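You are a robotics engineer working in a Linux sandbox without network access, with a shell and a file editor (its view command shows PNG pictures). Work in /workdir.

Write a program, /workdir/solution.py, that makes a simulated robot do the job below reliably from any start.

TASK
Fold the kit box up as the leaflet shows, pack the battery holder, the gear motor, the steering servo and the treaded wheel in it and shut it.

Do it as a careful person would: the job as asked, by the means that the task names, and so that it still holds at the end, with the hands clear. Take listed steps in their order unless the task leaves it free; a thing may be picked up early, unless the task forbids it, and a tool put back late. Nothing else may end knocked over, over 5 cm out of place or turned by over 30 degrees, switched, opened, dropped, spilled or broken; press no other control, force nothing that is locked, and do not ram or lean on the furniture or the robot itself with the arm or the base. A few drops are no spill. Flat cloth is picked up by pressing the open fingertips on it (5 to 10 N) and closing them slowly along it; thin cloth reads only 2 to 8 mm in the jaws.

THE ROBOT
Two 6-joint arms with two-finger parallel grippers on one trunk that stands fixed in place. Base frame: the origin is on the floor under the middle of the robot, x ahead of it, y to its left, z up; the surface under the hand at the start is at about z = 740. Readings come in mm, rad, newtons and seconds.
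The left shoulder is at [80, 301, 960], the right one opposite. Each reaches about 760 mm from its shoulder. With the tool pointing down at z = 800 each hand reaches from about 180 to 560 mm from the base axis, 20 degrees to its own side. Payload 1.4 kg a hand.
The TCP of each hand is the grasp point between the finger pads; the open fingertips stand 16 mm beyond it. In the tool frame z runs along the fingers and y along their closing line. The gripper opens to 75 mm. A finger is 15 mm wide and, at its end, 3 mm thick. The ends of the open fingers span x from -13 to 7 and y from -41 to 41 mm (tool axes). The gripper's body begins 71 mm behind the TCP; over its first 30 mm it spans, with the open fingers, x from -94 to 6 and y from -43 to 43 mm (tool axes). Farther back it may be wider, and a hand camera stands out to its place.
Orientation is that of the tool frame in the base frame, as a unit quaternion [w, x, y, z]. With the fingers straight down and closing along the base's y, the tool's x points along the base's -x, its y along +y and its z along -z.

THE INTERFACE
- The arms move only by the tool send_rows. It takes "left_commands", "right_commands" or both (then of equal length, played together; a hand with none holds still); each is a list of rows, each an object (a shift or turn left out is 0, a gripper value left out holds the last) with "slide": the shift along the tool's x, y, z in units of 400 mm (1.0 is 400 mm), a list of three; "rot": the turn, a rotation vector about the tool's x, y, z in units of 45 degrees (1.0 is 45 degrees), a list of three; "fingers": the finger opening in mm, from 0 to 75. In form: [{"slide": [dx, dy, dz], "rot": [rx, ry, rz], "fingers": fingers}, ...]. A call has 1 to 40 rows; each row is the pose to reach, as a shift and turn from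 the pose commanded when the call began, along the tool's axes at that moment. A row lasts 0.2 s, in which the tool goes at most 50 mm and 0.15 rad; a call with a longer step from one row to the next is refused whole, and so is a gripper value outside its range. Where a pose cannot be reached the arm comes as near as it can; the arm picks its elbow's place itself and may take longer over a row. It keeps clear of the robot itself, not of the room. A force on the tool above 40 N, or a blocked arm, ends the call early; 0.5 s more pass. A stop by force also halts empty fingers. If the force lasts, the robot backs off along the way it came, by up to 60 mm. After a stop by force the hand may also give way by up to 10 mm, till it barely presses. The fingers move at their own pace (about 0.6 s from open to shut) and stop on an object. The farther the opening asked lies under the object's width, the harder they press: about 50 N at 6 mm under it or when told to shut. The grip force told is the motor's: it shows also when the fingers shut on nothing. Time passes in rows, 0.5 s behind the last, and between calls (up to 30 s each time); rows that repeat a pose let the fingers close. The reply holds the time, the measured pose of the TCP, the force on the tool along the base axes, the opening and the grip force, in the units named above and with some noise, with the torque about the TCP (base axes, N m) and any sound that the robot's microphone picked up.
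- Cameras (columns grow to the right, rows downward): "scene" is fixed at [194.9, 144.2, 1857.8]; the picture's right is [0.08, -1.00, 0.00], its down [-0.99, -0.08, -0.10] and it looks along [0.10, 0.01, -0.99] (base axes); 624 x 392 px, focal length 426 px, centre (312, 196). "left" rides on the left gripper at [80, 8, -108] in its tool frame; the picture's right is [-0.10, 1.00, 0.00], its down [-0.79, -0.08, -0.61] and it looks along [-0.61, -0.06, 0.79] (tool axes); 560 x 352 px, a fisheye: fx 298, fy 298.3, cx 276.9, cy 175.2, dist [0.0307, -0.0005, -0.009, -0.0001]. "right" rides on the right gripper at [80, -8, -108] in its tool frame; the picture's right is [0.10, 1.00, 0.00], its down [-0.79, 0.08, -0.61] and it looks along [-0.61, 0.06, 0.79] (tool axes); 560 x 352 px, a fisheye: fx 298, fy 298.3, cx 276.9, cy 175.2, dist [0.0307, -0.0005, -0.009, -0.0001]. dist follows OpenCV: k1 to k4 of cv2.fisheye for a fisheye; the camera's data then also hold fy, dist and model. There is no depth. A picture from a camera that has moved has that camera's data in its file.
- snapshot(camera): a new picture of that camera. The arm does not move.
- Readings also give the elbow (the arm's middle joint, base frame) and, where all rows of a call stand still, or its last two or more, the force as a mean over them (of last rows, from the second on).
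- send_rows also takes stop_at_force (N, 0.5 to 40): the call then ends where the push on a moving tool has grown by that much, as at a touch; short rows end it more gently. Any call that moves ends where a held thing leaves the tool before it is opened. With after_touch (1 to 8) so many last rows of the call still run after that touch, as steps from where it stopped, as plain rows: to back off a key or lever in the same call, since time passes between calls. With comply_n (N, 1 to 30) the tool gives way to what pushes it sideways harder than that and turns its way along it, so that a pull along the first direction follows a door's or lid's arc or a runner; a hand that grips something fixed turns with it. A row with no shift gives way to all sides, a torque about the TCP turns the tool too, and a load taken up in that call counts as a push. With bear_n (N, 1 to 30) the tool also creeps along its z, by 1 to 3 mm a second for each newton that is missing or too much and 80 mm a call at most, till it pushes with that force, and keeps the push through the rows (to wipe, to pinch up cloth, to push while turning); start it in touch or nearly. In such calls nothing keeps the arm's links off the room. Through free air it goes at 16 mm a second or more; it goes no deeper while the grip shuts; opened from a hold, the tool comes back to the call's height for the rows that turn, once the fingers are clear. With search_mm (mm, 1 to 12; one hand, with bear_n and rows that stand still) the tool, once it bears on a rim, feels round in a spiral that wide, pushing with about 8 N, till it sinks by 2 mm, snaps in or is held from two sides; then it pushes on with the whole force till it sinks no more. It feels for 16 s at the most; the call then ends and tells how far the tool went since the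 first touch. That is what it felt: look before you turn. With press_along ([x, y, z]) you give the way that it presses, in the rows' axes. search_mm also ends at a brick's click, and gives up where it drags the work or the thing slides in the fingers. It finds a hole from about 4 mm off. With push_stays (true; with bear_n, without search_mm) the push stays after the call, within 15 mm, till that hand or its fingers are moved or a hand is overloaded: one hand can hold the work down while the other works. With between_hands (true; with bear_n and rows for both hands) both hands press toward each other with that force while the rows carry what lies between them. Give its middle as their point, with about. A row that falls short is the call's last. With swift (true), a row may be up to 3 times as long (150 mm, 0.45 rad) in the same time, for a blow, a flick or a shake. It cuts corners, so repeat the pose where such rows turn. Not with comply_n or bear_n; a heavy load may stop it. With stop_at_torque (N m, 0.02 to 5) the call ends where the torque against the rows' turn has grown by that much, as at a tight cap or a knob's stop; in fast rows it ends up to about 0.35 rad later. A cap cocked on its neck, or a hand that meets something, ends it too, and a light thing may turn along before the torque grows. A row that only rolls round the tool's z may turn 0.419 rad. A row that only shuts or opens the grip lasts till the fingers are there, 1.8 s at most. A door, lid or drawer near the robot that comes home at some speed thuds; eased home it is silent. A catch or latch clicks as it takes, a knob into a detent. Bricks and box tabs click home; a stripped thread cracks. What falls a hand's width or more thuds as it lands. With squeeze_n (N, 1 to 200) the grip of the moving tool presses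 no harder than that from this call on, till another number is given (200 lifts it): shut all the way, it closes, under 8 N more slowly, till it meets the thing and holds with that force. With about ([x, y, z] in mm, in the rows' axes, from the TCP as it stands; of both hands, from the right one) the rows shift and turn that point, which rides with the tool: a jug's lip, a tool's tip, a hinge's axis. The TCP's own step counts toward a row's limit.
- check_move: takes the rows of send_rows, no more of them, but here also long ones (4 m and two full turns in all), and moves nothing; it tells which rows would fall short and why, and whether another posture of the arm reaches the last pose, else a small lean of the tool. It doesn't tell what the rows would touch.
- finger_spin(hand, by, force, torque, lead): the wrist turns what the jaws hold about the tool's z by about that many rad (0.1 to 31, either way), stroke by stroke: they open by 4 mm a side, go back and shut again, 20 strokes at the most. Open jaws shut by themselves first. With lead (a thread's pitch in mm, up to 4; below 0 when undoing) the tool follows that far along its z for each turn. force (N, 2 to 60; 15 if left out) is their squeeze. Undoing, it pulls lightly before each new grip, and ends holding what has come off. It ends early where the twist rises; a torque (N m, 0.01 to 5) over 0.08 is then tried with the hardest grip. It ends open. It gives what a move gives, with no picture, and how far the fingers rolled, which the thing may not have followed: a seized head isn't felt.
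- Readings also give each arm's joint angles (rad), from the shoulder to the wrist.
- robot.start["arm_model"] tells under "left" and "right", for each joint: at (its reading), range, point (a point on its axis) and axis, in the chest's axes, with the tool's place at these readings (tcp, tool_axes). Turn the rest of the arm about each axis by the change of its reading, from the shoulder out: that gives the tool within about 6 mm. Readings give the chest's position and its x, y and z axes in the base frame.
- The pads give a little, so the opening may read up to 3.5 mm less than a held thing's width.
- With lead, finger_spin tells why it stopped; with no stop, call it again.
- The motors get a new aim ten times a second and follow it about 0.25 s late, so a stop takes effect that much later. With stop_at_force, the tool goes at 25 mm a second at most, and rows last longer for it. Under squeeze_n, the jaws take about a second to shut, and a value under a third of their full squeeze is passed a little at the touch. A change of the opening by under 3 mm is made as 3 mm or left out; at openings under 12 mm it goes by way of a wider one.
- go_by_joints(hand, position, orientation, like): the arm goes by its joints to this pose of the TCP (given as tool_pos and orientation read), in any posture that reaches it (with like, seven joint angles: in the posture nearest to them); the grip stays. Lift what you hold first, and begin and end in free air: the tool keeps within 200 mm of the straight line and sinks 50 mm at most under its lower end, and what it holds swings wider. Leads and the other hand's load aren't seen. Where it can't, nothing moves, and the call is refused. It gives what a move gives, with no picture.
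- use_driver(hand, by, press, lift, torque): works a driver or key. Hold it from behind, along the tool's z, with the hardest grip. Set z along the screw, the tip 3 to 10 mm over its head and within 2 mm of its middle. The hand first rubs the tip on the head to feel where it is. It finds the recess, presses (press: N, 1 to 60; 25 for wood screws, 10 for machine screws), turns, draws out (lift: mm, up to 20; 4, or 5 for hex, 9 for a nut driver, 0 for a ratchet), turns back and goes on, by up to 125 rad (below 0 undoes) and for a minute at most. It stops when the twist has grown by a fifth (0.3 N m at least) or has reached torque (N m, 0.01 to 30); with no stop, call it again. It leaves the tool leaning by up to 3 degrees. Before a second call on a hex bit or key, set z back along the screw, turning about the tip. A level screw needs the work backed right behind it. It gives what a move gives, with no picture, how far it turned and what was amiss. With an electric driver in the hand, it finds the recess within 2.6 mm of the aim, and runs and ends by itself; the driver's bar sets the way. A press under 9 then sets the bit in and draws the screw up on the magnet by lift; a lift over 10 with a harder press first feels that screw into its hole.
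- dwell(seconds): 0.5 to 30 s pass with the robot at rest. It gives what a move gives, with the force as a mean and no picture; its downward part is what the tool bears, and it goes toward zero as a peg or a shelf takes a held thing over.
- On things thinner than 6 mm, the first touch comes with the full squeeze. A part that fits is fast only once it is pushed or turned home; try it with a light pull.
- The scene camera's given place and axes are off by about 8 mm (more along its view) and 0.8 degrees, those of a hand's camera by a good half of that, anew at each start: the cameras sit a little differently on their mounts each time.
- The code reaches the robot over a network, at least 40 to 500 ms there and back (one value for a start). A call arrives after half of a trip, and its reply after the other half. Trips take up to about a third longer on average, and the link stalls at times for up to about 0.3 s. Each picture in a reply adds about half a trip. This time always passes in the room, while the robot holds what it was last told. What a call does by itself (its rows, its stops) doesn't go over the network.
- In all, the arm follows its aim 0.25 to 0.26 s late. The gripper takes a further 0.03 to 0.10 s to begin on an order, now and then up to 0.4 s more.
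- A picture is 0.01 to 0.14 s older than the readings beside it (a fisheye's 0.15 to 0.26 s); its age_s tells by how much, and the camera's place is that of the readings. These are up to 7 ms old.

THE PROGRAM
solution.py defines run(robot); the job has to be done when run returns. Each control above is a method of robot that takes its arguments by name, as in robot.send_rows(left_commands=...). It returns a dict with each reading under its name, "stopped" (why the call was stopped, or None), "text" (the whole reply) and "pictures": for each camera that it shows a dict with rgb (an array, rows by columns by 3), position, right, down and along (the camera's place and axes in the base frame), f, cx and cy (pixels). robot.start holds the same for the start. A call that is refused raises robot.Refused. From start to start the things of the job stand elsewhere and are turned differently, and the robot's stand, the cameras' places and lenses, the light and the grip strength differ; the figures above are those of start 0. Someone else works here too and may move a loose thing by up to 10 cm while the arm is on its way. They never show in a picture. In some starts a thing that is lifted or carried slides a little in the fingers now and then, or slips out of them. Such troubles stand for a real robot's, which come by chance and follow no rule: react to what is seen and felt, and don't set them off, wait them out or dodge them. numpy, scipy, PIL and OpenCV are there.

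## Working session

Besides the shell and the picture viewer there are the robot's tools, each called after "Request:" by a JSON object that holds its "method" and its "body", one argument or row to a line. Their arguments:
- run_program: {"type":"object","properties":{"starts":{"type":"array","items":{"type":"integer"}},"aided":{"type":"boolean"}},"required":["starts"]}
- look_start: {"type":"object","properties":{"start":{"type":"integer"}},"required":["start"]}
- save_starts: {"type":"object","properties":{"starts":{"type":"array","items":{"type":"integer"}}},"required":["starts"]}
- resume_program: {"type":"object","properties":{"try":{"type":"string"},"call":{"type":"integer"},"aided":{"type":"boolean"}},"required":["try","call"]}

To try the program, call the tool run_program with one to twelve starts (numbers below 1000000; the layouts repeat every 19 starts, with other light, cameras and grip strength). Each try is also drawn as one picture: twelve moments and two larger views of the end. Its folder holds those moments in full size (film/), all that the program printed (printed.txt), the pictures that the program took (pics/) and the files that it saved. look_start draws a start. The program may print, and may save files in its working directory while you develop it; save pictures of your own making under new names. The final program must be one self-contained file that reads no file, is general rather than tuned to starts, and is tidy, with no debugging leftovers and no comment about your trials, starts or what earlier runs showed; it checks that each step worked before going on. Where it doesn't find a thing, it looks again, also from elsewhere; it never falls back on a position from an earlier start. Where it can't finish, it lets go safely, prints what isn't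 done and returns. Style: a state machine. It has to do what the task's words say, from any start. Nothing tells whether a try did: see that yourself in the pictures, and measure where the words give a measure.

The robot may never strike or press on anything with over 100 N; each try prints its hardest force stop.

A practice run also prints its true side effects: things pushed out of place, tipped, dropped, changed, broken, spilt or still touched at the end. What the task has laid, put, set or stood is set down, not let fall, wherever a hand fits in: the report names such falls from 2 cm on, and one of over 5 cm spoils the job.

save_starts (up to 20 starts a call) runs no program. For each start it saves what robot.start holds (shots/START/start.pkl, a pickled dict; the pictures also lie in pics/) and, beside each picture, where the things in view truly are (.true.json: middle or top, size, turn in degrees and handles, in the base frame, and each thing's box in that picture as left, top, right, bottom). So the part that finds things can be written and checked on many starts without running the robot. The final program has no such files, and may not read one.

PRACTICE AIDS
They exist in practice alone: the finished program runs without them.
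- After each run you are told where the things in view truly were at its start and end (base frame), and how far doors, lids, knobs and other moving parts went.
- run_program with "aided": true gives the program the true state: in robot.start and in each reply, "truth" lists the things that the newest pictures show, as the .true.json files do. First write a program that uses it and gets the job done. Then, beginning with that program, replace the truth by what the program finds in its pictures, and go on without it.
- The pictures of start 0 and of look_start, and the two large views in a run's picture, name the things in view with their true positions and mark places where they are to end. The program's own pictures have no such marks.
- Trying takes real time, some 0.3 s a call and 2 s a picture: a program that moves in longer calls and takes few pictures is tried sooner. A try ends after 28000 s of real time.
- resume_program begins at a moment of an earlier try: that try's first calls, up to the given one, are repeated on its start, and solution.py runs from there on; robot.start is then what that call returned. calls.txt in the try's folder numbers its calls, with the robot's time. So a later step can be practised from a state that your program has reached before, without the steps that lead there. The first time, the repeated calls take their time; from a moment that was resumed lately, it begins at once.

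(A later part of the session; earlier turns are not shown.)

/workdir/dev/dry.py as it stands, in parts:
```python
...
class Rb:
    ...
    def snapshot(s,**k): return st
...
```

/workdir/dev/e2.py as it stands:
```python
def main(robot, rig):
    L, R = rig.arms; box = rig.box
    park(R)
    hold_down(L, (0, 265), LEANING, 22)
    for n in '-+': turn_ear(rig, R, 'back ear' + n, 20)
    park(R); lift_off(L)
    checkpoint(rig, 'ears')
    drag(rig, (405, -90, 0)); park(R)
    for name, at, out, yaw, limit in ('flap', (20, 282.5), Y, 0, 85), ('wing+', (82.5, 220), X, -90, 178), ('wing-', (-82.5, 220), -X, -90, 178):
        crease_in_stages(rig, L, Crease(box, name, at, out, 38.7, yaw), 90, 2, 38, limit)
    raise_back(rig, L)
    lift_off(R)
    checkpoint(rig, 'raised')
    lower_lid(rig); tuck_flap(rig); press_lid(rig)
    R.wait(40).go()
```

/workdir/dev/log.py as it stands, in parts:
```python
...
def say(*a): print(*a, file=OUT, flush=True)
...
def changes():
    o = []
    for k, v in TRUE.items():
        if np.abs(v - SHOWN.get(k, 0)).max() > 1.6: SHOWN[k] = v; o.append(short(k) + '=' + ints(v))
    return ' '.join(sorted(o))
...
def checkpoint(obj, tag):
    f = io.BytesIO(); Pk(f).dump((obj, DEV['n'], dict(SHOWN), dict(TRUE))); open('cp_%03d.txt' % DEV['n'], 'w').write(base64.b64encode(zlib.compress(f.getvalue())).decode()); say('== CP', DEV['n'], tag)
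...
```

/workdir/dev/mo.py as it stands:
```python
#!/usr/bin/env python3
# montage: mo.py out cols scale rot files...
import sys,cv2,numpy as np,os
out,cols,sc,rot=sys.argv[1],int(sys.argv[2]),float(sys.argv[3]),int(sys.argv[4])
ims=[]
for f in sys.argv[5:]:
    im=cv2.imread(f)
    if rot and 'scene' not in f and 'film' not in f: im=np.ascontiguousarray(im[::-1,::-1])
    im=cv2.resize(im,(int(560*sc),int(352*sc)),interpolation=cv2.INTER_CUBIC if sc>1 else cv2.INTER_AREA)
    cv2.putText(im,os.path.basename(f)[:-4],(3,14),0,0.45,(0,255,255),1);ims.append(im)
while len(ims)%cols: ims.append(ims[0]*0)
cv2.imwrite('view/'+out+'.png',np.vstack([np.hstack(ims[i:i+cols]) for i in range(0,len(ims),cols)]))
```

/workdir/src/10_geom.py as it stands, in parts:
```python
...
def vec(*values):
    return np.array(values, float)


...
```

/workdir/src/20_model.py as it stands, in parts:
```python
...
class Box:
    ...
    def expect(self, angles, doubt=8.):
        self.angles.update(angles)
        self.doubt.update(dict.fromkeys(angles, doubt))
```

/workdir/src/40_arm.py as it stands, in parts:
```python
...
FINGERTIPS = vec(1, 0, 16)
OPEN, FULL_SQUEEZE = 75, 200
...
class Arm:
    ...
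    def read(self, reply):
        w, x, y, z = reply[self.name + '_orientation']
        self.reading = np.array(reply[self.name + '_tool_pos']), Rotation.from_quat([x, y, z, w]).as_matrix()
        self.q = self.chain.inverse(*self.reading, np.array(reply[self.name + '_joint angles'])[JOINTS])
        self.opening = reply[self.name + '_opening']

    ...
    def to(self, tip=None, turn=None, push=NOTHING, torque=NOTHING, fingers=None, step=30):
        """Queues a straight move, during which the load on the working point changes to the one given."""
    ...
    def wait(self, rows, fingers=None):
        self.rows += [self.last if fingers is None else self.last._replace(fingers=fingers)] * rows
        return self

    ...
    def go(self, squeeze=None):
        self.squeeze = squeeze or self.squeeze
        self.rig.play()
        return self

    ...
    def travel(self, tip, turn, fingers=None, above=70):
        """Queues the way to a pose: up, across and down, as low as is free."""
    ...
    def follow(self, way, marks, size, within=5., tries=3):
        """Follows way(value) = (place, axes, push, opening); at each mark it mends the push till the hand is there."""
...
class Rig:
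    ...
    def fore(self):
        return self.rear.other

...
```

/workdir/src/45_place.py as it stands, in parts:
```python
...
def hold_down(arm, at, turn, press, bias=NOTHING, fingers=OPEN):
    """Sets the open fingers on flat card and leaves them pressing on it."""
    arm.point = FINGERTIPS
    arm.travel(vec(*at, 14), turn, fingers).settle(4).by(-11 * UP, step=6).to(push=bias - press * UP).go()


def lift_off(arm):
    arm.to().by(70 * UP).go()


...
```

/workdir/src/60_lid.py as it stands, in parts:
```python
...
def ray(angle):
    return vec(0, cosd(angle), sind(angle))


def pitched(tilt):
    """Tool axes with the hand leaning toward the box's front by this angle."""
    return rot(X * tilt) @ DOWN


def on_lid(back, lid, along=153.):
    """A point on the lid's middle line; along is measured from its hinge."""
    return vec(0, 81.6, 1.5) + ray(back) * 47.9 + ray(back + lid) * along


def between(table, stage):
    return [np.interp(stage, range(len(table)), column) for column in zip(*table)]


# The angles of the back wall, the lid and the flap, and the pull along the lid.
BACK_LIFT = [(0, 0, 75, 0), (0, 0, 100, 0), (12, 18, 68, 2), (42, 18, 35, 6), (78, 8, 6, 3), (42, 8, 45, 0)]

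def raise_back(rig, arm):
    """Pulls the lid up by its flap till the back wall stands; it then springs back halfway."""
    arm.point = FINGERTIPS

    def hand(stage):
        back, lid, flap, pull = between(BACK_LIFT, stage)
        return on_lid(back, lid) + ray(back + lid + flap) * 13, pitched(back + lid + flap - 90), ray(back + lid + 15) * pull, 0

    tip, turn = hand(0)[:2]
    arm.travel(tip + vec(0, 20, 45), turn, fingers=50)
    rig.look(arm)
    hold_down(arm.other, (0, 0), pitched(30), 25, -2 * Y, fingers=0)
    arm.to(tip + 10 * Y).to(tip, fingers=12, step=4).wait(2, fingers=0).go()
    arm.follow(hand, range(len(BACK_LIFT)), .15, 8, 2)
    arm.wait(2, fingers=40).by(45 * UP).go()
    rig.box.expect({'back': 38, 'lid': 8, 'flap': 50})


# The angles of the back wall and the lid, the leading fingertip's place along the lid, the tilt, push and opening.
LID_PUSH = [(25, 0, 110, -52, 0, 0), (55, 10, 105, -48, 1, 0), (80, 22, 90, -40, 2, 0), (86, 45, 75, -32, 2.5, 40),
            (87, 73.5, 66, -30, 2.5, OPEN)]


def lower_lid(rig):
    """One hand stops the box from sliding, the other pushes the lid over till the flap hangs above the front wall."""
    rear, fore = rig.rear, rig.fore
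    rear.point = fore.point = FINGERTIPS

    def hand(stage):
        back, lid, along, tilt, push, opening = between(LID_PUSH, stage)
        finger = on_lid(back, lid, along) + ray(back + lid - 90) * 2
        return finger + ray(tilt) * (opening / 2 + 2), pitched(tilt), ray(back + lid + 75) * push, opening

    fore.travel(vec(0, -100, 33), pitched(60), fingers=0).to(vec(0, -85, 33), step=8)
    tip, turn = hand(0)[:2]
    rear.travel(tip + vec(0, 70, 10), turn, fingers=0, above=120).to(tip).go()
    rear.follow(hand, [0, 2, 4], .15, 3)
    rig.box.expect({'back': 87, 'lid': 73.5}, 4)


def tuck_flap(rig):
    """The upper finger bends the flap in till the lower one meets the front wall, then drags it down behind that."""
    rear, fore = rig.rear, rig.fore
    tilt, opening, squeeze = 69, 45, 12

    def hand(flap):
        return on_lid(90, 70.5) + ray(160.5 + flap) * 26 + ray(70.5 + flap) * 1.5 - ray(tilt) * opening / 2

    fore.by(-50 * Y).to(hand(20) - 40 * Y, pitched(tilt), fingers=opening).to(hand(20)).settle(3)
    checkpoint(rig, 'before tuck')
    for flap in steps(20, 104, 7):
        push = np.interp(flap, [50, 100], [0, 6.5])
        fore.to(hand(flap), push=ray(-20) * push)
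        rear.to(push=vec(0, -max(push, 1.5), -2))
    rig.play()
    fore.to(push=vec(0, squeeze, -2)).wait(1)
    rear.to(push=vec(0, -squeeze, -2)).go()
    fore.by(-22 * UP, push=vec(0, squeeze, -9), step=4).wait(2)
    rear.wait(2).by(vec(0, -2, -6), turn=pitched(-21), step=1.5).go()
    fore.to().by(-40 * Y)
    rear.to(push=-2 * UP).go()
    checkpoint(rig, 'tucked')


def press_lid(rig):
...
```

```bash
cd /workdir && cat src/45_place.py src/50_fold.py && cat dev/log.py b.sh o.sh dev/dry.py
```

```text
# ---------------------------------------------------------------- placing the box

MIDDLE = vec(0, 70, 0)      # of the blank


def facing(yaw):
    """Tool axes with the fingers down; at 0 they close along y and the camera is on the robot's side."""
    return rot(UP * yaw) @ DOWN


def hold_down(arm, at, turn, press, bias=NOTHING, fingers=OPEN):
    """Sets the open fingers on flat card and leaves them pressing on it."""
    arm.point = FINGERTIPS
    arm.travel(vec(*at, 14), turn, fingers).settle(4).by(-11 * UP, step=6).to(push=bias - press * UP).go()


def lift_off(arm):
    arm.to().by(70 * UP).go()


def park(arm):
    """Takes an arm out to its own side, where it hides little from the scene camera."""
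    box, side = arm.box, np.sign(arm.chain.points[0, 1])
    arm.point = FINGERTIPS
    arm.travel(box.from_world(vec(250, 400 * side, 920)), box.axes.T @ facing(20 * side) * [1, box.mirror, 1]).go()


def drag(rig, goal):
    """Presses the shut fingers of both hands on flat card and slides the box to a place (x, y, yaw)."""
    box = rig.box
    swing = (goal[2] - box.yaw) * box.mirror
    shift = box.from_world(vec(*goal[:2], box.origin[2])) + rot(UP * swing) @ MIDDLE - MIDDLE

    def way(spot, share):
        return rot(UP * swing * share) @ (vec(*spot, 3) - MIDDLE) + MIDDLE + shift * share

    def hold(arm, spots):
        for tilt, spot in product((0, 20, 35), spots):
            outward = (way(spot, .5) - box.from_world(arm.chain.points[0])) * [1, 1, 0]
            turn = rot(np.cross(outward, UP) / norm(outward) * tilt) @ facing(0)
            if all(arm.reaches(way(spot, share), turn) for share in (0, .5, 1)):
                return spot, turn
        raise NoWay('the %s hand cannot slide the box there' % arm.name)

    rear, fore = rig.rear, rig.fore
    holds = {rear: hold(rear, product((0, 60, -60), (260, 200, 150))), fore: hold(fore, product((-30, -60, 10), (-35, 20)))}
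    for arm, (spot, turn) in holds.items():
        arm.travel(way(spot, 0) + 70 * UP, turn, fingers=OPEN)
        rig.look(arm)
    for arm, (spot, turn) in holds.items():
        arm.to(way(spot, 0) + 12 * UP, fingers=0).by(-12 * UP, step=6).to(push=-10 * UP)
    rig.play()
    for share in steps(0, 1, 14 / (norm(shift) + abs(swing) * 3.5)):
        for arm, (spot, turn) in holds.items():
            speed = (way(spot, share) - way(spot, share - .01)) * 100
            ahead = speed / max(norm(speed), 15)
            arm.to(way(spot, share) + 9 * ahead, push=4.3 * ahead - 10 * UP)
        for arm in holds:
            arm.wait(len(arm.other.rows) - len(arm.rows))
    for arm in holds:
        arm.wait(2).to(push=-8 * UP).to().by(70 * UP).wait(1, fingers=OPEN)
    rig.play()
    box.origin[:2], box.yaw = goal[:2], goal[2]
    rig.stirred(8, 3)
    rig.look(fore)


# ---------------------------------------------------------------- creasing

LEANING = rot(X * -38) @ facing(-90)


class Crease:
    """A panel that hinges on card which lies on the table."""

    def __init__(self, box, name, at, out, length, yaw):
        self.box, self.name, self.length, self.turn = box, name, length, facing(yaw)
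        self.hinge, self.out, self.axis = vec(*at, 1.5), out, np.cross(out, UP)

    @property
    def angle(self):
        return self.box.angles[self.name]

    def ray(self, angle):
        return self.out * cosd(angle) + UP * sind(angle)

    def edge(self, angle, radius=None):
        """A point of the panel's outer face."""
        return self.hinge + (radius or self.length) * self.ray(angle) + 1.5 * self.ray(angle - 90)


class Pinch:
    """Bends a panel with one hand: one finger stands on the card and holds it down, the other draws the edge in.

    The hand rolls over its standing finger so that the edge never has to slip on the other finger's pad.
    """

    def __init__(self, arm, crease, most_tilt):
        self.arm, self.crease, self.most_tilt = arm, crease, most_tilt
        self.start = max(crease.angle, 0)
        height = crease.edge(self.start)[2]
        self.depth = deepest = height - min(2, height / 3)
        for _ in range(4):
            self.first_tilt = np.degrees(np.arcsin((height - self.depth - 3) / OPEN))
            reach = crease.ray(self.first_tilt) * (OPEN - 5)
            self.foot = (self.finger(self.start, self.first_tilt) - reach) * [1, 1, 0] + 3 * UP
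            self.depth = min(deepest, max(10, crease.length - norm(self.foot - crease.hinge) * sind(most_tilt - 2)))

    def finger(self, angle, tilt):
        """Place of the drawing fingertip."""
        return self.crease.edge(angle) + self.crease.ray(max(tilt - 90, angle - 180)) * self.depth

    def shape(self, angle):
        """Tilt and opening of the hand when the panel stands at this angle."""
        out = self.crease.out
        span = self.crease.edge(angle) - self.foot
        tilt = atand(span[2], span @ out) - np.degrees(np.arcsin(min(1, self.depth / norm(span))))
        span = self.finger(angle, tilt if norm(span) > self.depth * 1.2 else 0) - self.foot
        return atand(span[2], span @ out), norm(span)

    def pose(self, tilt, opening, lift=0):
        crease = self.crease
        return self.foot + crease.ray(tilt) * opening / 2 + UP * lift, rot(crease.axis * tilt) @ crease.turn

    def lean(self, tilt, opening, carried=0., draw=0., **how):
        """Queues a move with the hand pressing down; carried is the part of that which the drawing finger bears."""
        crease, press = self.crease, 24 + tilt / 10
        torque = crease.axis * ((press / 2 - carried) * opening * cosd(tilt))
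        return self.arm.to(*self.pose(tilt, opening), -press * UP - draw * crease.out, torque, **how)

    def survey(self):
        """A pose from which the camera, swung outward, sees how high the edge stands."""
        crease = self.crease
        tip = crease.hinge + crease.out * (crease.length - 20) + UP * (crease.edge(self.start)[2] + 25)
        return tip, rot(np.cross(crease.turn[:, 0], crease.out) * 30) @ crease.turn

    def bend(self, limit):
        """Bends the panel as far as the hand may tilt, and tells how far that is."""
        arm, tilt, reached = self.arm, self.first_tilt, self.start
        on_table, ahead = 6 * (self.depth < 6), 10 if self.start < 35 else 3
        squeeze = 13 if self.start < 20 else 18
        arm.to(*self.pose(tilt, OPEN, self.depth + 18)).to(*self.pose(tilt, OPEN, 8), step=12).settle().by(-8 * UP, step=4)
        self.lean(tilt, OPEN, on_table).go()
        arm.anchor()
        self.lean(tilt, OPEN, on_table, 4).wait(1, OPEN - 5 - ahead).go(squeeze)
        for angle in steps(self.start, limit, 5):
            if self.shape(angle)[0] > self.most_tilt + 1:
                break
            reached = angle
            self.roll_to(angle, 5, ahead)
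        arm.wait(25 if reached > 140 else 0).go(squeeze)
        for angle in steps(reached, min(reached - 10, 100), 15):
            tilt = self.roll_to(angle, 0, -2)
        self.lean(tilt, OPEN, fingers=OPEN, step=5).go()
        arm.to().by(UP * (25 + OPEN / 2 * sind(tilt)), turn=self.crease.turn).go(FULL_SQUEEZE)
        return reached

    def roll_to(self, angle, draw, ahead):
        tilt, opening = self.shape(angle)
        carried = np.interp(angle, [self.start, self.start + 10, 105, 150], [0, -5, -3, 10 if draw else 0])
        self.lean(tilt, opening, carried, draw, fingers=max(12, opening - ahead))
        return tilt


def crease_in_stages(rig, arm, crease, wanted, tries=5, most_tilt=40, limit=155):
    box = rig.box
    arm.point = FINGERTIPS
    guesses = []
    for _ in range(tries + 1):
        arm.travel(*Pinch(arm, crease, most_tilt).survey(), fingers=OPEN)
        rig.look(arm, *guesses)
        checkpoint(rig, crease.name)
        before = crease.angle
        if before > wanted or _ == tries:
            return
        end = Pinch(arm, crease, most_tilt).bend(limit)
        after = sprung_back(end)
        box.expect({crease.name: after}, 12)
        guesses = [{crease.name: before}, {crease.name: (before + after) / 2}]
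        rig.stirred()


def turn_ear(rig, arm, name, first):
    """Takes an ear by its faces and twists it right round, so that it springs back to square."""
    box = rig.box
    side, (x, y), (_, way), _ = PANELS[name]
    far = np.sign(x)
    arm.point = FINGERTIPS

    def hand(angle):
        R, t = panel_frames({side: 85, name: angle})[name]
        along, down = R[:, 1] * way * far, R[:, 0] * -far
        return R @ vec(far * 117, y + way * (41 + far * 4), 1.5) + t, np.c_[along, np.cross(down, along), down]

    tip, turn = hand(first)
    arm.travel(tip + 45 * UP, turn, fingers=OPEN, above=90)
    rig.look(arm)
    arm.to(hand(0)[0] + 30 * UP).settle(3).by(-30 * UP).to(fingers=30).to(tip, fingers=14).go()
    arm.wait(1, fingers=0).go()
    for angle in [*steps(first, 171, 6), *[171] * 35, *steps(171, 95, 6)]:
        arm.to(*hand(angle))
    arm.go()
    arm.wait(1, fingers=20).by(40 * UP).go()
    box.expect({name: 88}, 3)
    rig.stirred(3, 1)


def lift_front(rig, arm):
    """Slips one finger under the edge of the inner wall and lifts it till the front wall stays ajar."""
    crease = Crease(rig.box, 'front', (-20, -81.6), -Y, 79.5, 0)
    arm.point = FINGERTIPS

    def hand(angle):
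        tilt = np.interp(angle, [0, 95], [-55, -25])
        push = crease.ray(angle + 90) * np.interp(angle, [5, 20], [0, 3])
        return crease.edge(angle) - crease.ray(tilt) * OPEN / 2, rot(crease.axis * tilt) @ crease.turn, push, OPEN

    tip, turn = hand(5)[:2]
    arm.travel(tip - 25 * Y, turn, fingers=OPEN, above=110).settle(3).follow(hand, [5, 50, 90], 7)
    arm.to(*hand(70)[:2]).to(*hand(45)[:2])
    rig.box.expect({'front': 43, 'inner': 24})


def crease_top(rig, arm):
    """Grips the inner wall and the narrow top together and twists them over, so that the top's lower crease bends."""
    crease = Crease(rig.box, 'front', (-20, -81.6), -Y, 47.9, 0)

    def hand(front, top, press=0):
        tip = crease.hinge + crease.ray(front) * crease.length + crease.ray(front + top) * 4
        return tip, rot(crease.axis * (front + top - 90)) @ rot(Y * -15) @ crease.turn, -press * crease.ray(front)

    arm.to(*hand(50, 0))
    rig.look(arm)
    arm.to(*hand(50, 0), fingers=30).to(*hand(55, 0), fingers=14).settle()
    arm.wait(1, fingers=0).go()
    arm.to(*hand(65, 0)).go()
    checkpoint(rig, 'deep')
    lift_off(arm.other); hold_down(arm.other, (0, 235), LEANING, 25, -4 * Y)
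    for front, top, press in (65, 15, 10), (65, 40, 10), (60, 70, 10), (55, 90, 10), (50, 108, 10), (50, 80, 5), (50, 55, 0):
        arm.to(*hand(front, top, press)).go()
    arm.wait(1, fingers=25).by(crease.ray(105) * 65).go()
    rig.box.expect({'front': 45, 'top': 55, 'inner': 3})


# The outer fingertip's height, the hand's tilt, its opening and its downward push as it rolls the inner wall in.
FRONT_ROLL = np.array([(35, -42, OPEN, 0), (35, -42, 48, 0), (35, -20, 40, 2), (31, -3, 34, 3), (19, 6, 27, 3)])


def roll_front(rig, arm):
    """Raises the front wall on one finger, rolls the inner wall over the ears with the other and pinches it home."""
    crease = Crease(rig.box, 'front', (-25, -81.6), -Y, 56, 0)
    arm.point = FINGERTIPS

    def hand(finger, tilt, opening, push):
        return finger - crease.ray(tilt) * opening / 2, rot(crease.axis * tilt) @ crease.turn, push, opening

    def raising(angle):
        finger = crease.edge(angle) - crease.ray(max(angle, 48)) * 21
        return hand(finger, -42, OPEN, crease.ray(angle + 90) * (1 + angle / 25))

    def rolling(stage):
        height, tilt, opening, down = (np.interp(stage, range(len(FRONT_ROLL)), column) for column in FRONT_ROLL.T)
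        return hand(vec(-25, -85, height), tilt, opening, vec(0, 3, -down))

    tip, turn = raising(crease.angle)[:2]
    arm.travel(tip - 12 * Y, turn, fingers=OPEN, above=110)
    rig.look(arm)
    arm.follow(raising, [crease.angle, 84], 7, 10)
    arm.follow(rolling, range(len(FRONT_ROLL)), .25, 12, 3)
    for _ in range(6):
        opening = arm.opening
        arm.to(*hand(vec(-25, -85, 19), 6, opening, NOTHING)[:2], fingers=opening + 4).wait(1, fingers=0)
        for tilt in steps(6, -1, 2):
            arm.to(*hand(vec(-25, -83, 19), tilt, max(10, opening - 8), NOTHING)[:2])
        arm.wait(1).go()
        if arm.opening < 10.5:
            break
    checkpoint(rig, 'pinched')


def seat_tabs(rig, arm):
    """Lets the lightly pinching fingers slip down the front wall; they drag the inner wall's tabs into their slots."""
    arm.wait(2).go(13)
    for press in 12, 18, 22, 26:
        if rig.heard.count('click') < 2:
            arm.to(push=-press * UP).wait(3).go()
    arm.to().wait(1, fingers=30).by(60 * UP).go(FULL_SQUEEZE)
    rig.box.expect(dict.fromkeys(('side-', 'side+', 'front ear-', 'front ear+', 'front', 'top', 'inner'), 90.), .1)


# ======== DEV ONLY
import pickle, sys, traceback, base64, zlib, io
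np.set_printoptions(suppress=True, precision=1, linewidth=170)
OUT = open('out.txt', 'w'); TRUE = {}; SHOWN = {}; DEV = dict(n=0, look=0)
def say(*a): print(*a, file=OUT, flush=True)
def ints(v): return ','.join('%.0f' % x for x in np.ravel(v)).replace('-0,', '0,')
TN = {'left side': 'side-', 'right side': 'side+', 'left front ear': 'front ear-', 'right front ear': 'front ear+', 'left back ear': 'back ear-', 'right back ear': 'back ear+', 'front wall': 'front', 'wall top': 'top', 'inner wall': 'inner', 'back wall': 'back', 'lid': 'lid', 'lid flap': 'flap', 'left lid wing': 'wing-', 'right lid wing': 'wing+'}
def short(n): return n.replace('front ear', 'fe').replace('back ear', 'be').replace('side', 's').replace('wing', 'w')
def note_truth(r):
    T = r.get('truth', [])
    for t in T:
        if t['name'] == 'kit box': TRUE['box'] = np.array([*t['centre'], t['yaw'], t['tilt']])
    for t in T:
        if 'now' in t:
            n = TN[t['name'][8:]]
            if abs(TRUE.get('box', [0] * 4)[3]) > 90: n = n.translate(str.maketrans('+-', '-+'))
            TRUE[n] = np.array([t['now']])
        elif not t['name'].startswith('kit'): TRUE[t['name'].split()[1]] = np.array([*t['centre'], t['yaw'], t['tilt']])
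def changes():
    o = []
    for k, v in TRUE.items():
        if np.abs(v - SHOWN.get(k, 0)).max() > 1.6: SHOWN[k] = v; o.append(short(k) + '=' + ints(v))
    return ' '.join(sorted(o))
def caller():
    f = sys._getframe(2)
    while f.f_code.co_name in ('go', 'play', 'hand_view', 'look', 'dlook', 'dplay', 'settle', 'arrive'): f = f.f_back
    return f.f_code.co_name
class Proxy:
    def __init__(s, r): s.r = r; s.start = r.start; s.Refused = r.Refused; note_truth(r.start)
    def __getattr__(s, n):
        def f(**k):
            r = getattr(s.r, n)(**k); DEV['n'] += 1; note_truth(r); DEV['reply'] = r
            if n != 'snapshot':
                extra = [l for l in r['text'].split('\n') if l and not l.startswith(('left_', 'right_', 'chest', 'time')) and 'allow a turn' not in l]
                if extra or r.get('stopped'): say('   !', n, str(extra)[:200])
            return r
        return f
_play, _look = Rig.play, Rig.look
def dplay(rig, **k):
    arms = [a for a in rig.arms if a.rows]
    try: return _play(rig, **k)
    finally:
        c = changes()
        for a in arms:
            tip, R = a.pose(); t0, R0 = a.pose(a.sent.aim); p, Q = a.chain.forward(a.q)[:2]
            J = a.chain.jacobian(a.q, p + Q @ a.point)[:3].T / STIFFNESS[:, None]
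            F = rig.box.axes.T @ np.linalg.lstsq(J / FRICTION_LAG[:, None], (a.sent.command - a.q - a.sent.lag * a.friction - a.sag) / FRICTION_LAG, rcond=None)[0]
            say('%s%d' % ('*' if c else '#', DEV['n']), a.name[0], caller(), ints(t0), 'e' + ints(tip - t0), 'r' + ints(unrot(R @ R0.T)), 'F' + ints(-rig.box.axes.T @ DEV['reply'][a.name + '_ft_force']), 'o%.0f' % a.opening + ('/%.0f' % DEV['reply'][a.name + '_finger_force']).replace('/0', '').replace('/-0', ''), c); c = ''
def overlay(view, fit, tag):
    im = view.rgb[..., ::-1].copy(); im[view.hidden > 0, 0] = 110; view.p, view.R = fit.p, fit.R
    for u in view.project(folded(fit.angles, RIM + UP * 1.5)): cv2.circle(im, tuple(np.clip(u * 8, -1e4, 1e4).astype(int).tolist()), 4, (0, 255, 0), -1, shift=3)
    if view.k is not None: im = np.ascontiguousarray(im[::-1, ::-1])
    cv2.imwrite('look%03d%s.png' % (DEV['n'], tag), im)
def dlook(rig, arm, *g, **k):
    arm.arrive(); t0, R0 = arm.pose(); rig.seen = None; big = [n for n, d in rig.box.doubt.items() if d > 4]
    try: return _look(rig, arm, *g, **k)
    finally:
        if rig.seen:
            view, fit = rig.seen; rig.seen = None; overlay(view, fit, arm.name[0]); t, R = arm.pose(); b = rig.box
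            say('L%d' % DEV['n'], arm.name[0], caller(), '%d/%.2f/%.0f' % (fit.agreeing, fit.share, fit.mismatch), 'd' + ints(t - t0), 'r' + ints(unrot(R @ R0.T)), 'boxerr' + ints(np.r_[b.origin[:2], b.yaw] - TRUE['box'][[0, 1, 3]]) if 'box' in TRUE else 'box' + ints([*b.origin[:2], b.yaw]),
                *['%s %.0f~%.0f(%s)' % (short(n), fit.angles[n], d, ints(TRUE.get(n, []))) for n, d in fit.doubt.items() if n in big or abs(fit.angles[n] - TRUE.get(n, fit.angles[n])) > 4])
Rig.play, Rig.look = dplay, dlook
class Pk(pickle.Pickler):
    def persistent_id(s, o):
        if isinstance(o, Proxy): return 'robot'
        if isinstance(o, type) and globals().get(o.__name__) is o and o is not Rotation: return o.__name__
class Upk(pickle.Unpickler):
    def persistent_load(s, i): return DEV['robot'] if i == 'robot' else globals()[i]
def checkpoint(obj, tag):
    f = io.BytesIO(); Pk(f).dump((obj, DEV['n'], dict(SHOWN), dict(TRUE))); open('cp_%03d.txt' % DEV['n'], 'w').write(base64.b64encode(zlib.compress(f.getvalue())).decode()); say('== CP', DEV['n'], tag)
def run(robot):
    DEV['robot'] = robot = Proxy(robot); obj = None
    if RESUME:
        obj, DEV['n'], s, t = Upk(io.BytesIO(zlib.decompress(base64.b64decode(RESUME)))).load(); SHOWN.update(s); TRUE.update({**t, **TRUE})
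    else: changes()
    try: main(robot, obj)
    except Exception: say('\n'.join(l for l in traceback.format_exc().split('\n') if '^^' not in l and 'File' not in l)[-500:])
# b.sh [run cp]: dev build
cd /workdir; cat src/*.py dev/log.py dev/e2.py > solution.py
if [ -n "$1" ]; then echo "RESUME = '$(cat runs/$1*/cp_$(printf %03d $2).txt)'" >> solution.py; else echo "RESUME = None" >> solution.py; fi
# o.sh [grep-pattern] [run]
cd /workdir; D=$(ls -d runs/${2}* | tail -1); grep -E "${1:-.}" $D/out.txt
# dry run of solution.py with an ideal robot and no vision: finds reach/clash errors without the simulator
import sys,pickle,os,numpy as np,json
from scipy.spatial.transform import Rotation
os.makedirs('/tmp/dry',exist_ok=True);S=sys.argv[1];st=pickle.load(open(f'/workdir/shots/{int(S)%19}/start.pkl','rb'))
st['truth']=json.load(open(f'/workdir/shots/{int(S)%19}/pics/000_scene.true.json'))['things']
src=open('/workdir/solution.py').read();os.chdir('/tmp/dry');G={'__name__':'sol'};exec(compile(src,'solution.py','exec'),G)
N=[0,0,0]
def play(rig,**k):
    N[0]+=1;N[1]+=max(len(a.rows) for a in rig.arms)
    for a in rig.arms:
        if a.rows: a.sent=a.rows[-1];a.rows=[];a.q=a.sent.aim;a.opening=max(0,a.sent.fingers)
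    return dict(text='click',stopped=None)
def look(rig,arm,*g,**k): N[2]+=1;rig.play()
G['Rig'].play=play;G['Rig'].look=look;G['DRY']=True
class Rb:
    start=st;Refused=ValueError
    def snapshot(s,**k): return st
G['run'](Rb());print(''.join(l for l in open('out.txt') if not l.startswith('=='))[-700:] or 'dry ok','calls,rows,looks',N)
```

```bash
cd /workdir && python3 - <<'E'
s=open('src/60_lid.py').read()
s=s.replace("BACK_LIFT = [(0, 0, 75, 0), (0, 0, 100, 0), (12, 18, 68, 2), (42, 18, 35, 6), (78, 8, 6, 3), (42, 8, 45, 0)]","BACK_LIFT = [(0, 0, 75, 0), (0, 0, 100, 0), (12, 18, 60, 2), (42, 18, 20, 6), (70, 4, 2, 3), (42, 8, 35, 0)]")
open('src/60_lid.py','w').write(s)
E
sh b.sh 062 165; python3 dev/dry.py 3
```

```text
dry ok calls,rows,looks [91, 1106, 15]
```

Request:
{"method": "resume_program", "body": {
  "try": "062_start3",
  "call": 165,
  "aided": true
}}

```text
start 3: the program ran to its end; ended at 696 s after 118 calls; force stops 0; side effects: none; picture: runs/070_start3/film.png
truly, at the start (base frame, mm): kit box middle [357.0, -132.0, 741.0], turned -9.0 degrees; battery holder middle [438.0, -417.0, 749.0], turned 53.0 degrees; kit box inside top [357.0, -130.0, 743.0], turned -9.0 degrees; gear motor middle [441.0, 262.0, 749.0], turned -70.0 degrees; steering servo middle [284.0, 199.0, 749.0], turned -140.0 degrees; treaded wheel middle [612.0, -343.0, 749.0], turned 178.0 degrees; kit box left lid wing middle [291.0, 91.0, 741.0], turned to 0.0 degrees (shut 90.0, open 0.0); kit box left back ear middle [265.0, -11.0, 741.0], turned to 0.0 degrees (shut 90.0, open 0.0); kit box lid middle [390.0, 72.0, 741.0], turned to 0.0 degrees (shut 90.0, open 0.0); kit box back wall middle [374.0, -27.0, 741.0], turned to -0.0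 degrees (shut 90.0, open 0.0); kit box lid flap middle [405.0, 167.0, 741.0], turned to 0.0 degrees (shut 90.0, open 0.0); kit box left side middle [248.0, -114.0, 741.0], turned to 0.0 degrees (shut 90.0, open 0.0); kit box right lid wing middle [489.0, 59.0, 741.0], turned to 0.0 degrees (shut 90.0, open 0.0); kit box right back ear middle [483.0, -45.0, 741.0], turned to 0.0 degrees (shut 90.0, open 0.0); kit box right side middle [466.0, -149.0, 741.0], turned to 0.0 degrees (shut 90.0, open 0.0); kit box left front ear middle [231.0, -220.0, 741.0], turned to -0.0 degrees (shut 90.0, open 0.0)
truly, at the end (base frame, mm): kit box middle [417.0, -79.0, 741.0], turned 7.0 degrees; battery holder middle [438.0, -417.0, 749.0], turned 53.0 degrees; kit box inside top [417.0, -77.0, 743.0], turned 7.0 degrees; gear motor middle [441.0, 271.0, 749.0], turned -69.0 degrees; steering servo middle [284.0, 199.0, 749.0], turned -140.0 degrees; treaded wheel middle [612.0, -343.0, 749.0], turned 178.0 degrees; kit box wall top middle [426.0, -157.0, 790.0], turned to 86.8 degrees (shut 90.0, open 0.0); kit box inner wall middle [426.0, -153.0, 766.0], turned to 92.4 degrees (shut 90.0, open 0.0); kit box front wall middle [427.0, -160.0, 766.0], turned to 89.4 degrees (shut 90.0, open 0.0); kit box left back ear middle [349.0, -10.0, 766.0], turned to 94.5 degrees (shut 90.0, open 0.0); kit box left front ear middle [369.0, -163.0, 766.0], turned to 89.6 degrees (shut 90.0, open 0.0); kit box right back ear middle [468.0, 4.0, 766.0], turned to 93.0 degrees (shut 90.0, open 0.0); kit box right front ear middle [484.0, -150.0, 766.0], turned to 89.6 degrees (shut 90.0, open 0.0); kit box back wall middle [405.0, 25.0, 748.0], turned to 16.3 degrees (shut 90.0, open 0.0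); kit box left side middle [331.0, -89.0, 766.0], turned to 89.0 degrees (shut 90.0, open 0.0); kit box right side middle [504.0, -69.0, 766.0], turned to 89.0 degrees (shut 90.0, open 0.0)
truly, parts that move: kit box left lid wing turns from 90 (shut) to 0 (open) degrees: 0 at the start, 0 to 172 on the way, 101.8 at the end; kit box left back ear turns from 90 (shut) to 0 (open) degrees: 0 at the start, -28.4 to 163.2 on the way, 94.5 at the end; kit box lid turns from 90 (shut) to 0 (open) degrees: 0 at the start, -1.8 to 10.9 on the way, -1.8 at the end; kit box back wall turns from 90 (shut) to 0 (open) degrees: -0 at the start, -5.8 to 61.1 on the way, 16.3 at the end; kit box lid flap turns from 90 (shut) to 0 (open) degrees: 0 at the start, 0 to 98.9 on the way, 34.3 at the end; kit box left side turns from 90 (shut) to 0 (open) degrees: 0 at the start, 0 to 149.1 on the way, 89 at the end; kit box right lid wing turns from 90 (shut) to 0 (open) degrees: 0 at the start, 0 to 172 on the way, 102.2 at the end; kit box right back ear turns from 90 (shut) to 0 (open) degrees: 0 at the start, -41.6 to 158.8 on the way, 93 at the end
```

```bash
cd /workdir && sh o.sh '^[^#]' | tail -42 | cut -c1-190
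```

```text
*211 l bend 20,270,14 e1,-5,-1 r-1,0,0 F1,-4,-26 o50 flap=86
*212 l bend 20,281,16 e2,0,1 r0,-1,-1 F-2,1,-23 o74 flap=42
L215 l crease_in_stages 195/1.00/3925 d-2,2,-6 r1,0,0 boxerr-4,-6,-0 be- 88~3(94) be+ 88~3(93) flap 44~2(42)
== CP 215 flap
L217 l crease_in_stages 103/0.92/16561 d-3,1,1 r0,0,0 boxerr-2,-7,-0 be- 88~3(94) be+ 88~3(93)
== CP 217 wing+
*222 l bend 74,220,20 e-7,-1,-6 r0,2,-1 F-7,2,-23 o56/8 w+=68
*223 l bend 84,220,22 e-2,2,-5 r1,1,0 F-1,1,-26 o73 w+=32
L226 l crease_in_stages 116/0.97/18385 d-4,-3,-7 r0,1,-1 boxerr0,-5,0 be- 88~3(94) be+ 88~3(93) w+ 33~2(32)
== CP 226 wing+
*231 l bend 54,220,3 e-10,3,0 r2,2,0 F-2,2,-26 o12/7 w+=172
*232 l bend 79,220,21 e-15,5,-8 r2,4,0 F1,2,-28 o74 w+=102
*233 l bend 79,220,64 e-1,1,-2 r0,0,-0 F0,0,0 o75 box=416,-89,742,4,0
L235 l crease_in_stages 138/0.91/20200 d-6,0,-7 r0,1,0 boxerr0,-6,-0 be- 88~3(94) be+ 88~3(93) w+ 107~10(102)
== CP 235 wing+
L237 l crease_in_stages 129/0.96/15374 d3,0,-2 r0,0,0 boxerr-1,-6,-0 be- 88~3(94) be+ 88~3(93) w+ 104~2(102)
== CP 237 wing-
*240 l bend -89,220,1 e3,0,0 r0,-1,-0 F2,0,-25 o67/10 box=414,-89,742,4,0
*241 l bend -74,220,20 e4,1,-1 r0,0,-0 F4,0,-29 o53/8 w-=66
*242 l bend -84,220,22 e-2,-1,1 r0,1,0 F-2,1,-25 o74 w-=31
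L245 l crease_in_stages 144/0.98/15373 d-4,2,-4 r0,1,-0 boxerr-1,-5,-0 be- 88~3(94) be+ 88~3(93) w- 29~2(31)
== CP 245 wing-
*250 l bend -54,220,3 e11,-1,3 r0,-2,0 F0,2,-22 o16/16 w-=172
*251 l bend -79,220,21 e14,-3,-1 r-1,-3,-0 F-2,1,-26 o74 w-=102
L254 l crease_in_stages 179/0.98/15395 d-4,3,-4 r0,2,-0 boxerr-2,-6,0 be- 88~3(94) be+ 88~3(93) w- 109~10(102)
== CP 254 wing-
L256 l raise_back 197/0.99/4100 d-1,2,1 r0,0,-0 boxerr-2,-7,0 be- 88~3(94) be+ 88~3(93) w- 111~10(102)
*259 l raise_back 0,286,14 e2,1,6 r0,0,0 F-1,-1,-5 o2/55 flap=74
*260 l follow 0,280,14 e2,-1,6 r-1,0,-0 F0,-2,-3 o2/55 flap=99
*261 l follow 0,261,101 e2,6,-4 r1,0,-0 F-2,0,3 o2/55 flap=67 lid=11
*262 l follow 0,196,179 e3,1,8 r-1,0,0 F2,-2,4 o2/55 flap=21
*264 l follow 0,143,206 e3,7,3 r1,-1,0 F0,-4,-3 o2/55 back=61 box=412,-88,741,4,0 flap=4
*265 l follow 0,217,164 e2,6,-3 r1,-1,-0 F-3,-2,-4 o2/55 flap=41 lid=8
*266 l raise_back 0,217,209 e1,-1,2 r0,0,-0 F1,0,1 o40 back=16
== CP 267 raised
*268 l lower_lid 0,227,65 e0,-1,1 r0,0,0 F-2,-1,2 o0/41 flap=34 lid=-2
== CP 275 before tuck
*276 l tuck_flap 0,57,54 e-2,-20,3 r-4,-1,-2 F1,-2,-0 o75 box=413,-80,741,5,0
*277 l tuck_flap 0,57,54 e-2,-44,17 r-9,-3,-3 F1,0,0 o75 box=412,-64,742,6,0
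*279 l tuck_flap 0,55,48 e-2,4,-4 r1,1,1 F2,-3,-0 o75 box=417,-79,741,7,0
== CP 279 tucked
*280 r press_lid 0,-55,51 e-2,-4,-7 r-2,0,0 F1,-1,-18 o0/42 inner=94 top=86
```

```bash
cd /workdir && ls runs/070_start3 runs/070_start3/film | tr '\n' ' ' | cut -c1-900; cat p.sh; cat dev/e_snap.py; cat dev/e_lid.py | head -60
```

```text
runs/070_start3: calls.txt cp_188.txt cp_198.txt cp_207.txt cp_215.txt cp_217.txt cp_226.txt cp_235.txt cp_237.txt cp_245.txt cp_254.txt cp_267.txt cp_275.txt cp_279.txt film film.png look170r.png look179r.png look190l.png look192r.png look195r.png look198l.png look207l.png look215l.png look217l.png look226l.png look235l.png look237l.png look245l.png look254l.png look256l.png out.txt pics printed.txt solution.py  runs/070_start3/film: 00_0s.png 01_31s.png 02_65s.png 03_93s.png 04_122s.png 05_155s.png 06_216s.png 07_283s.png 08_351s.png 09_448s.png 10_587s.png 11_696s.png 
# p.sh cols scale names... (of last run)
cd /workdir; D=$(ls -d runs/$RUN* | tail -1); c=$1; s=$2; shift; shift; dev/mo.py b $c $s 0 $(for n in "$@"; do ls $D/$n*.png; done)
def main(robot, rig):
    for c in 'scene', 'right', 'left':
        r = robot.snapshot(camera=c); im = r['pictures'][c]['rgb'][..., ::-1]
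        cv2.imwrite('a' + c + '.png', im if c == 'scene' else im[::-1, ::-1])
        say(c, [(t['name'][8:], t.get('now', t.get('tilt'))) for t in r['truth'] if t['name'].startswith('kit')])
def st(tag=''):
    if 'DRY' in globals(): return
    T = {t['name']: t for t in DEV['reply']['truth']}; b = TRUE['box']; h = (np.array(T['kit box lid']['pivot']) - b[:3]) @ rot(UP * b[3])
    say('   ', tag, 'back~%.0f' % atand(h[2], h[1] - 81.6), *[TRUE[n] for n in ('back', 'lid', 'flap', 'wing-', 'wing+')])
PATH = np.array([(0, 11, 130, -52, 0), (15, 45, 125, -48, 1), (22, 56, 110, -48, 1), (35, 45, 50, -50, 2), (55, 32, 10, -50, 3), (93, 28, 8, -45, 5),
                 (50, 28, 8, -50, 0), (88, 35, 15, -45, 3), (90, 48, 45, -35, 3), (90, 62, 75, -28, 2), (90, 74, 95, -28, 1.5), (90, 86, 110, -28, 2), (90, 90, 112, -28, 2)])
def main(robot, rig):
    L, R = rig.arms; box = rig.box
    c = Crease(box, 'back', (0, 81.6), Y, 47.9, 0)
    def hand(u):
        back, lid, s, tilt, f = (np.interp(u, range(len(PATH)), k) for k in PATH.T)
        tip = c.hinge + c.ray(back) * 47.9 + c.ray(back + lid) * s + 2 * c.ray(back + lid - 90)
        tip = tip + (153 - s) * (c.ray(back + lid) - c.ray(max(back + lid, 103 + tilt)))
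        return tip, rot(c.axis * tilt) @ c.turn, c.ray(back + lid + 70) * f, 0
    box.origin[:2] += 1, -11; box.yaw += 1
    R.to(vec(0, -105, 68), rot(X * 45) @ facing(0)).to(vec(0, -98, 35)).to(vec(0, -86, 35), step=5).go()
    for u in range(6, 11): L.follow(hand, [u, u + 1], .2); st()
    checkpoint(rig, 'nearly')
    L.follow(hand, [11, 12], .3); st()
    for f in 8, 18:
        L.to(push=vec(0, -f * .3, -f)).wait(2).go(); st(f)
    checkpoint(rig, 'pressed')
    L.to().by(6 * UP, step=2).go(); st()
    L.by(15 * UP, step=3).wait(10).go(); st()
    L.wait(30).go(); st()
```

View /workdir/runs/070_start3/film.png

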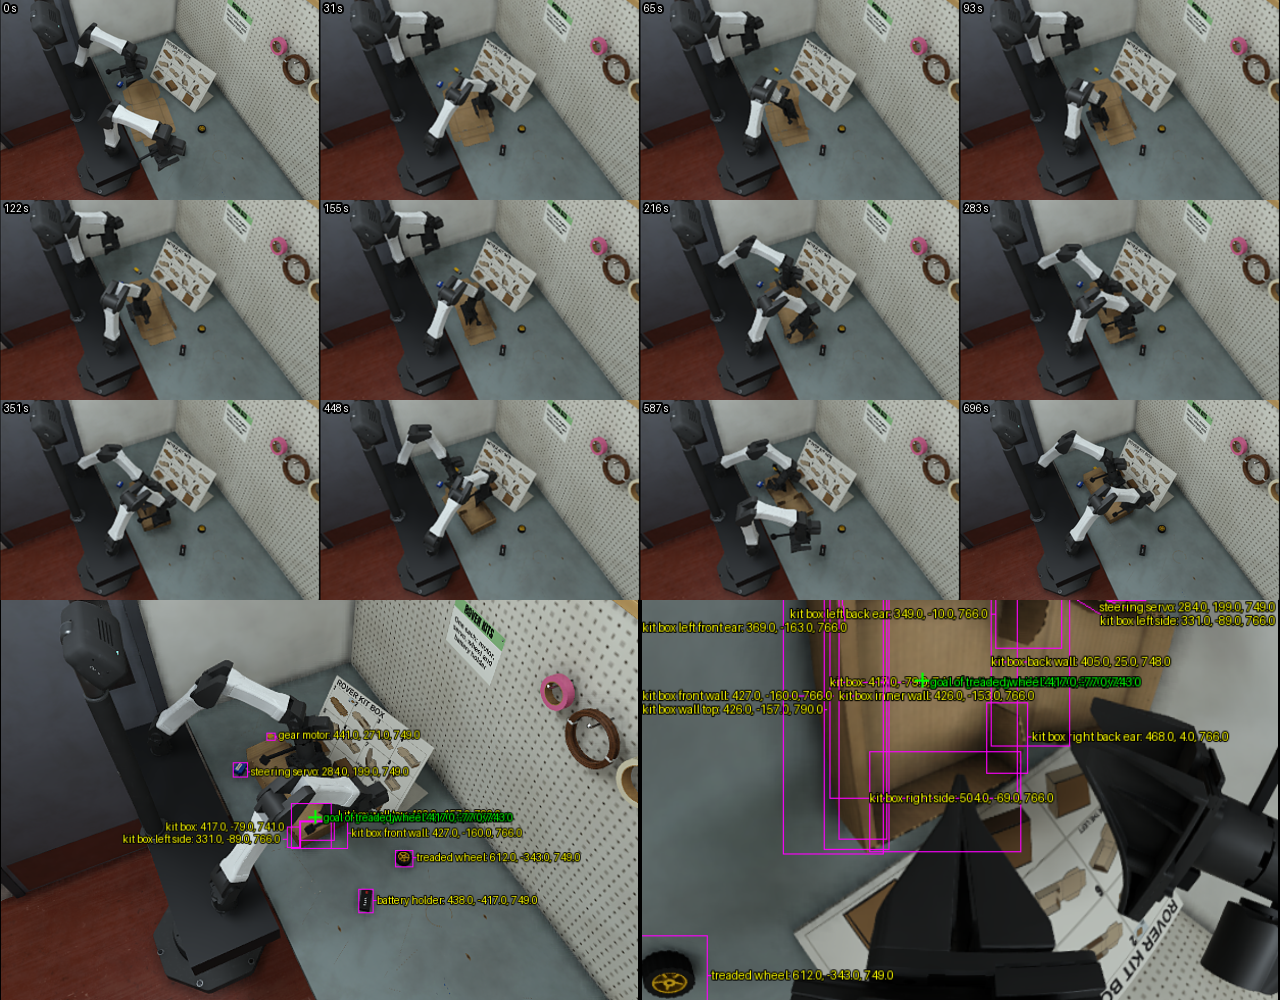

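```bash
cd /workdir && python3 - <<'E'
s=open('src/60_lid.py').read()
a=s.index("# The angles of the back wall and the lid, the leading"); b=s.index("def tuck_flap")
s=s[:a]+'''# The angles of the back wall and the lid, the leading fingertip's place along the lid, the tilt, push and opening.
UNDER_LID = [(0, 5, 135, -52, 0, 0), (15, 45, 128, -48, 1, 0), (35, 40, 105, -48, 1, 0)]
BACK_UP = UNDER_LID + [(45, 35, 50, -50, 2, 0), (60, 28, 10, -50, 3, 0), (91, 28, 4, -45, 5, 0)]
LID_OVER = UNDER_LID + [(80, 22, 90, -40, 2, 0), (86, 45, 75, -32, 2.5, 40), (87, 73.5, 66, -30, 2.5, OPEN)]


def push_lid(arm, path):
    """Gets under the lid's end and pushes the lid from behind."""
    arm.point = FINGERTIPS

    def hand(stage):
        back, lid, along, tilt, push, opening = between(path, stage)
        finger = on_lid(back, lid, along) + ray(back + lid - 90) * 2
        return finger + ray(tilt) * (opening / 2 + 2), pitched(tilt), ray(back + lid + 75) * push, opening

    tip, turn = hand(0)[:2]
    arm.travel(tip + 75 * Y, turn, fingers=0, above=120).to(tip).go()
    arm.follow(hand, [0, 3, 5], .15, 3)


def push_back_up(rig, arm):
    push_lid(arm, BACK_UP)
    arm.wait(15).to(vec(0, 130, 45), pitched(-52)).to(vec(0, 290, 45)).go()
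    rig.box.expect({'back': 42, 'lid': 15})


def lower_lid(rig):
    """One hand stops the box from sliding, the other pushes the lid over till the flap hangs above the front wall."""
    rig.fore.point = FINGERTIPS
    rig.fore.travel(vec(0, -100, 33), pitched(60), fingers=0).to(vec(0, -85, 33), step=8)
    push_lid(rig.rear, LID_OVER)
    rig.box.expect({'back': 87, 'lid': 73.5}, 4)


'''+s[b:]
s=s.replace("rig.box.expect({'back': 38, 'lid': 8, 'flap': 50})","rig.box.expect({'back': 16, 'lid': -2, 'flap': 35})")
open('src/60_lid.py','w').write(s)
E
cat >> dev/log.py <<'E'
def snap(tag, *cams):
    if 'DRY' in globals(): return
    for c in cams or ('scene',):
        r = DEV['robot'].snapshot(camera=c); im = r['pictures'][c]['rgb'][..., ::-1]
        cv2.imwrite('s%s_%s.png' % (tag, c[0]), im if c == 'scene' else im[::-1, ::-1])
    say('   ', tag, changes())
E
cat > dev/e2.py <<'E'
def main(robot, rig):
    L, R = rig.arms; box = rig.box
    box.expect({'back': 16, 'lid': -2, 'flap': 35})
    hold_down(R, (0, 0), pitched(30), 25, -2 * Y, fingers=0)
    push_back_up(rig, L); snap('a')
    lift_off(R)
    checkpoint(rig, 'back up')
    lower_lid(rig); snap('b', 'scene', 'right'); tuck_flap(rig); snap('c', 'scene', 'right'); press_lid(rig)
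    R.wait(40).go(); snap('d', 'scene', 'right')
E
sh b.sh 070 267; python3 dev/dry.py 3
```

```text
dry ok calls,rows,looks [19, 263, 0]
```

Request:
{"method": "resume_program", "body": {
  "try": "070_start3",
  "call": 267,
  "aided": true
}}

```text
start 3: the program ran to its end; ended at 724 s after 33 calls; force stops 0; side effects: kit box flap is still touched; picture: runs/071_start3/film.png
truly, at the start (base frame, mm): kit box middle [357.0, -132.0, 741.0], turned -9.0 degrees; battery holder middle [438.0, -417.0, 749.0], turned 53.0 degrees; kit box inside top [357.0, -130.0, 743.0], turned -9.0 degrees; gear motor middle [441.0, 262.0, 749.0], turned -70.0 degrees; steering servo middle [284.0, 199.0, 749.0], turned -140.0 degrees; treaded wheel middle [612.0, -343.0, 749.0], turned 178.0 degrees; kit box left lid wing middle [291.0, 91.0, 741.0], turned to 0.0 degrees (shut 90.0, open 0.0); kit box left back ear middle [265.0, -11.0, 741.0], turned to 0.0 degrees (shut 90.0, open 0.0); kit box lid middle [390.0, 72.0, 741.0], turned to 0.0 degrees (shut 90.0, open 0.0); kit box back wall middle [374.0, -27.0, 741.0], turned to -0.0 degrees (shut 90.0, open 0.0); kit box lid flap middle [405.0, 167.0, 741.0], turned to 0.0 degrees (shut 90.0, open 0.0); kit box left side middle [248.0, -114.0, 741.0], turned to 0.0 degrees (shut 90.0, open 0.0); kit box right lid wing middle [489.0, 59.0, 741.0], turned to 0.0 degrees (shut 90.0, open 0.0); kit box right back ear middle [483.0, -45.0, 741.0], turned to 0.0 degrees (shut 90.0, open 0.0); kit box right side middle [466.0, -149.0, 741.0], turned to 0.0 degrees (shut 90.0, open 0.0); kit box left front ear middle [231.0, -220.0, 741.0], turned to -0.0 degrees (shut 90.0, open 0.0)
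truly, at the end (base frame, mm): kit box middle [414.0, -81.0, 741.0], turned 4.0 degrees; battery holder middle [438.0, -417.0, 749.0], turned 53.0 degrees; kit box inside top [414.0, -80.0, 743.0], turned 4.0 degrees; gear motor middle [441.0, 271.0, 749.0], turned -69.0 degrees; steering servo middle [284.0, 199.0, 749.0], turned -140.0 degrees; treaded wheel middle [612.0, -343.0, 749.0], turned 178.0 degrees; kit box lid flap middle [419.0, -150.0, 862.0], turned to -27.1 degrees (shut 90.0, open 0.0); kit box lid middle [413.0, -66.0, 818.0], turned to 72.7 degrees (shut 90.0, open 0.0); kit box wall top middle [420.0, -160.0, 790.0], turned to 81.6 degrees (shut 90.0, open 0.0); kit box back wall middle [407.0, 2.0, 766.0], turned to 84.9 degrees (shut 90.0, open 0.0); kit box inner wall middle [420.0, -156.0, 767.0], turned to 97.4 degrees (shut 90.0, open 0.0); kit box front wall middle [420.0, -163.0, 766.0], turned to 89.5 degrees (shut 90.0, open 0.0); kit box left lid wing middle [335.0, -82.0, 803.0], turned to 100.6 degrees (shut 90.0, open 0.0); kit box left back ear middle [348.0, -8.0, 766.0], turned to 89.5 degrees (shut 90.0, open 0.0); kit box right lid wing middle [492.0, -70.0, 803.0], turned to 101.0 degrees (shut 90.0, open 0.0); kit box left front ear middle [362.0, -164.0, 766.0], turned to 89.6 degrees (shut 90.0, open 0.0)
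truly, parts that move: kit box left lid wing turns from 90 (shut) to 0 (open) degrees: 0 at the start, 0 to 172 on the way, 100.6 at the end; kit box left back ear turns from 90 (shut) to 0 (open) degrees: 0 at the start, -11.2 to 163.2 on the way, 89.5 at the end; kit box lid turns from 90 (shut) to 0 (open) degrees: 0 at the start, -1.5 to 93.9 on the way, 72.7 at the end; kit box back wall turns from 90 (shut) to 0 (open) degrees: -0 at the start, -5.8 to 90.7 on the way, 84.9 at the end; kit box lid flap turns from 90 (shut) to 0 (open) degrees: 0 at the start, -52.3 to 98.9 on the way, -27.1 at the end; kit box left side turns from 90 (shut) to 0 (open) degrees: 0 at the start, 0 to 89.9 on the way, 89.4 at the end; kit box right lid wing turns from 90 (shut) to 0 (open) degrees: 0 at the start, 0 to 172 on the way, 101 at the end; kit box right back ear turns from 90 (shut) to 0 (open) degrees: 0 at the start, -23.5 to 158.8 on the way, 94.6 at the end
```

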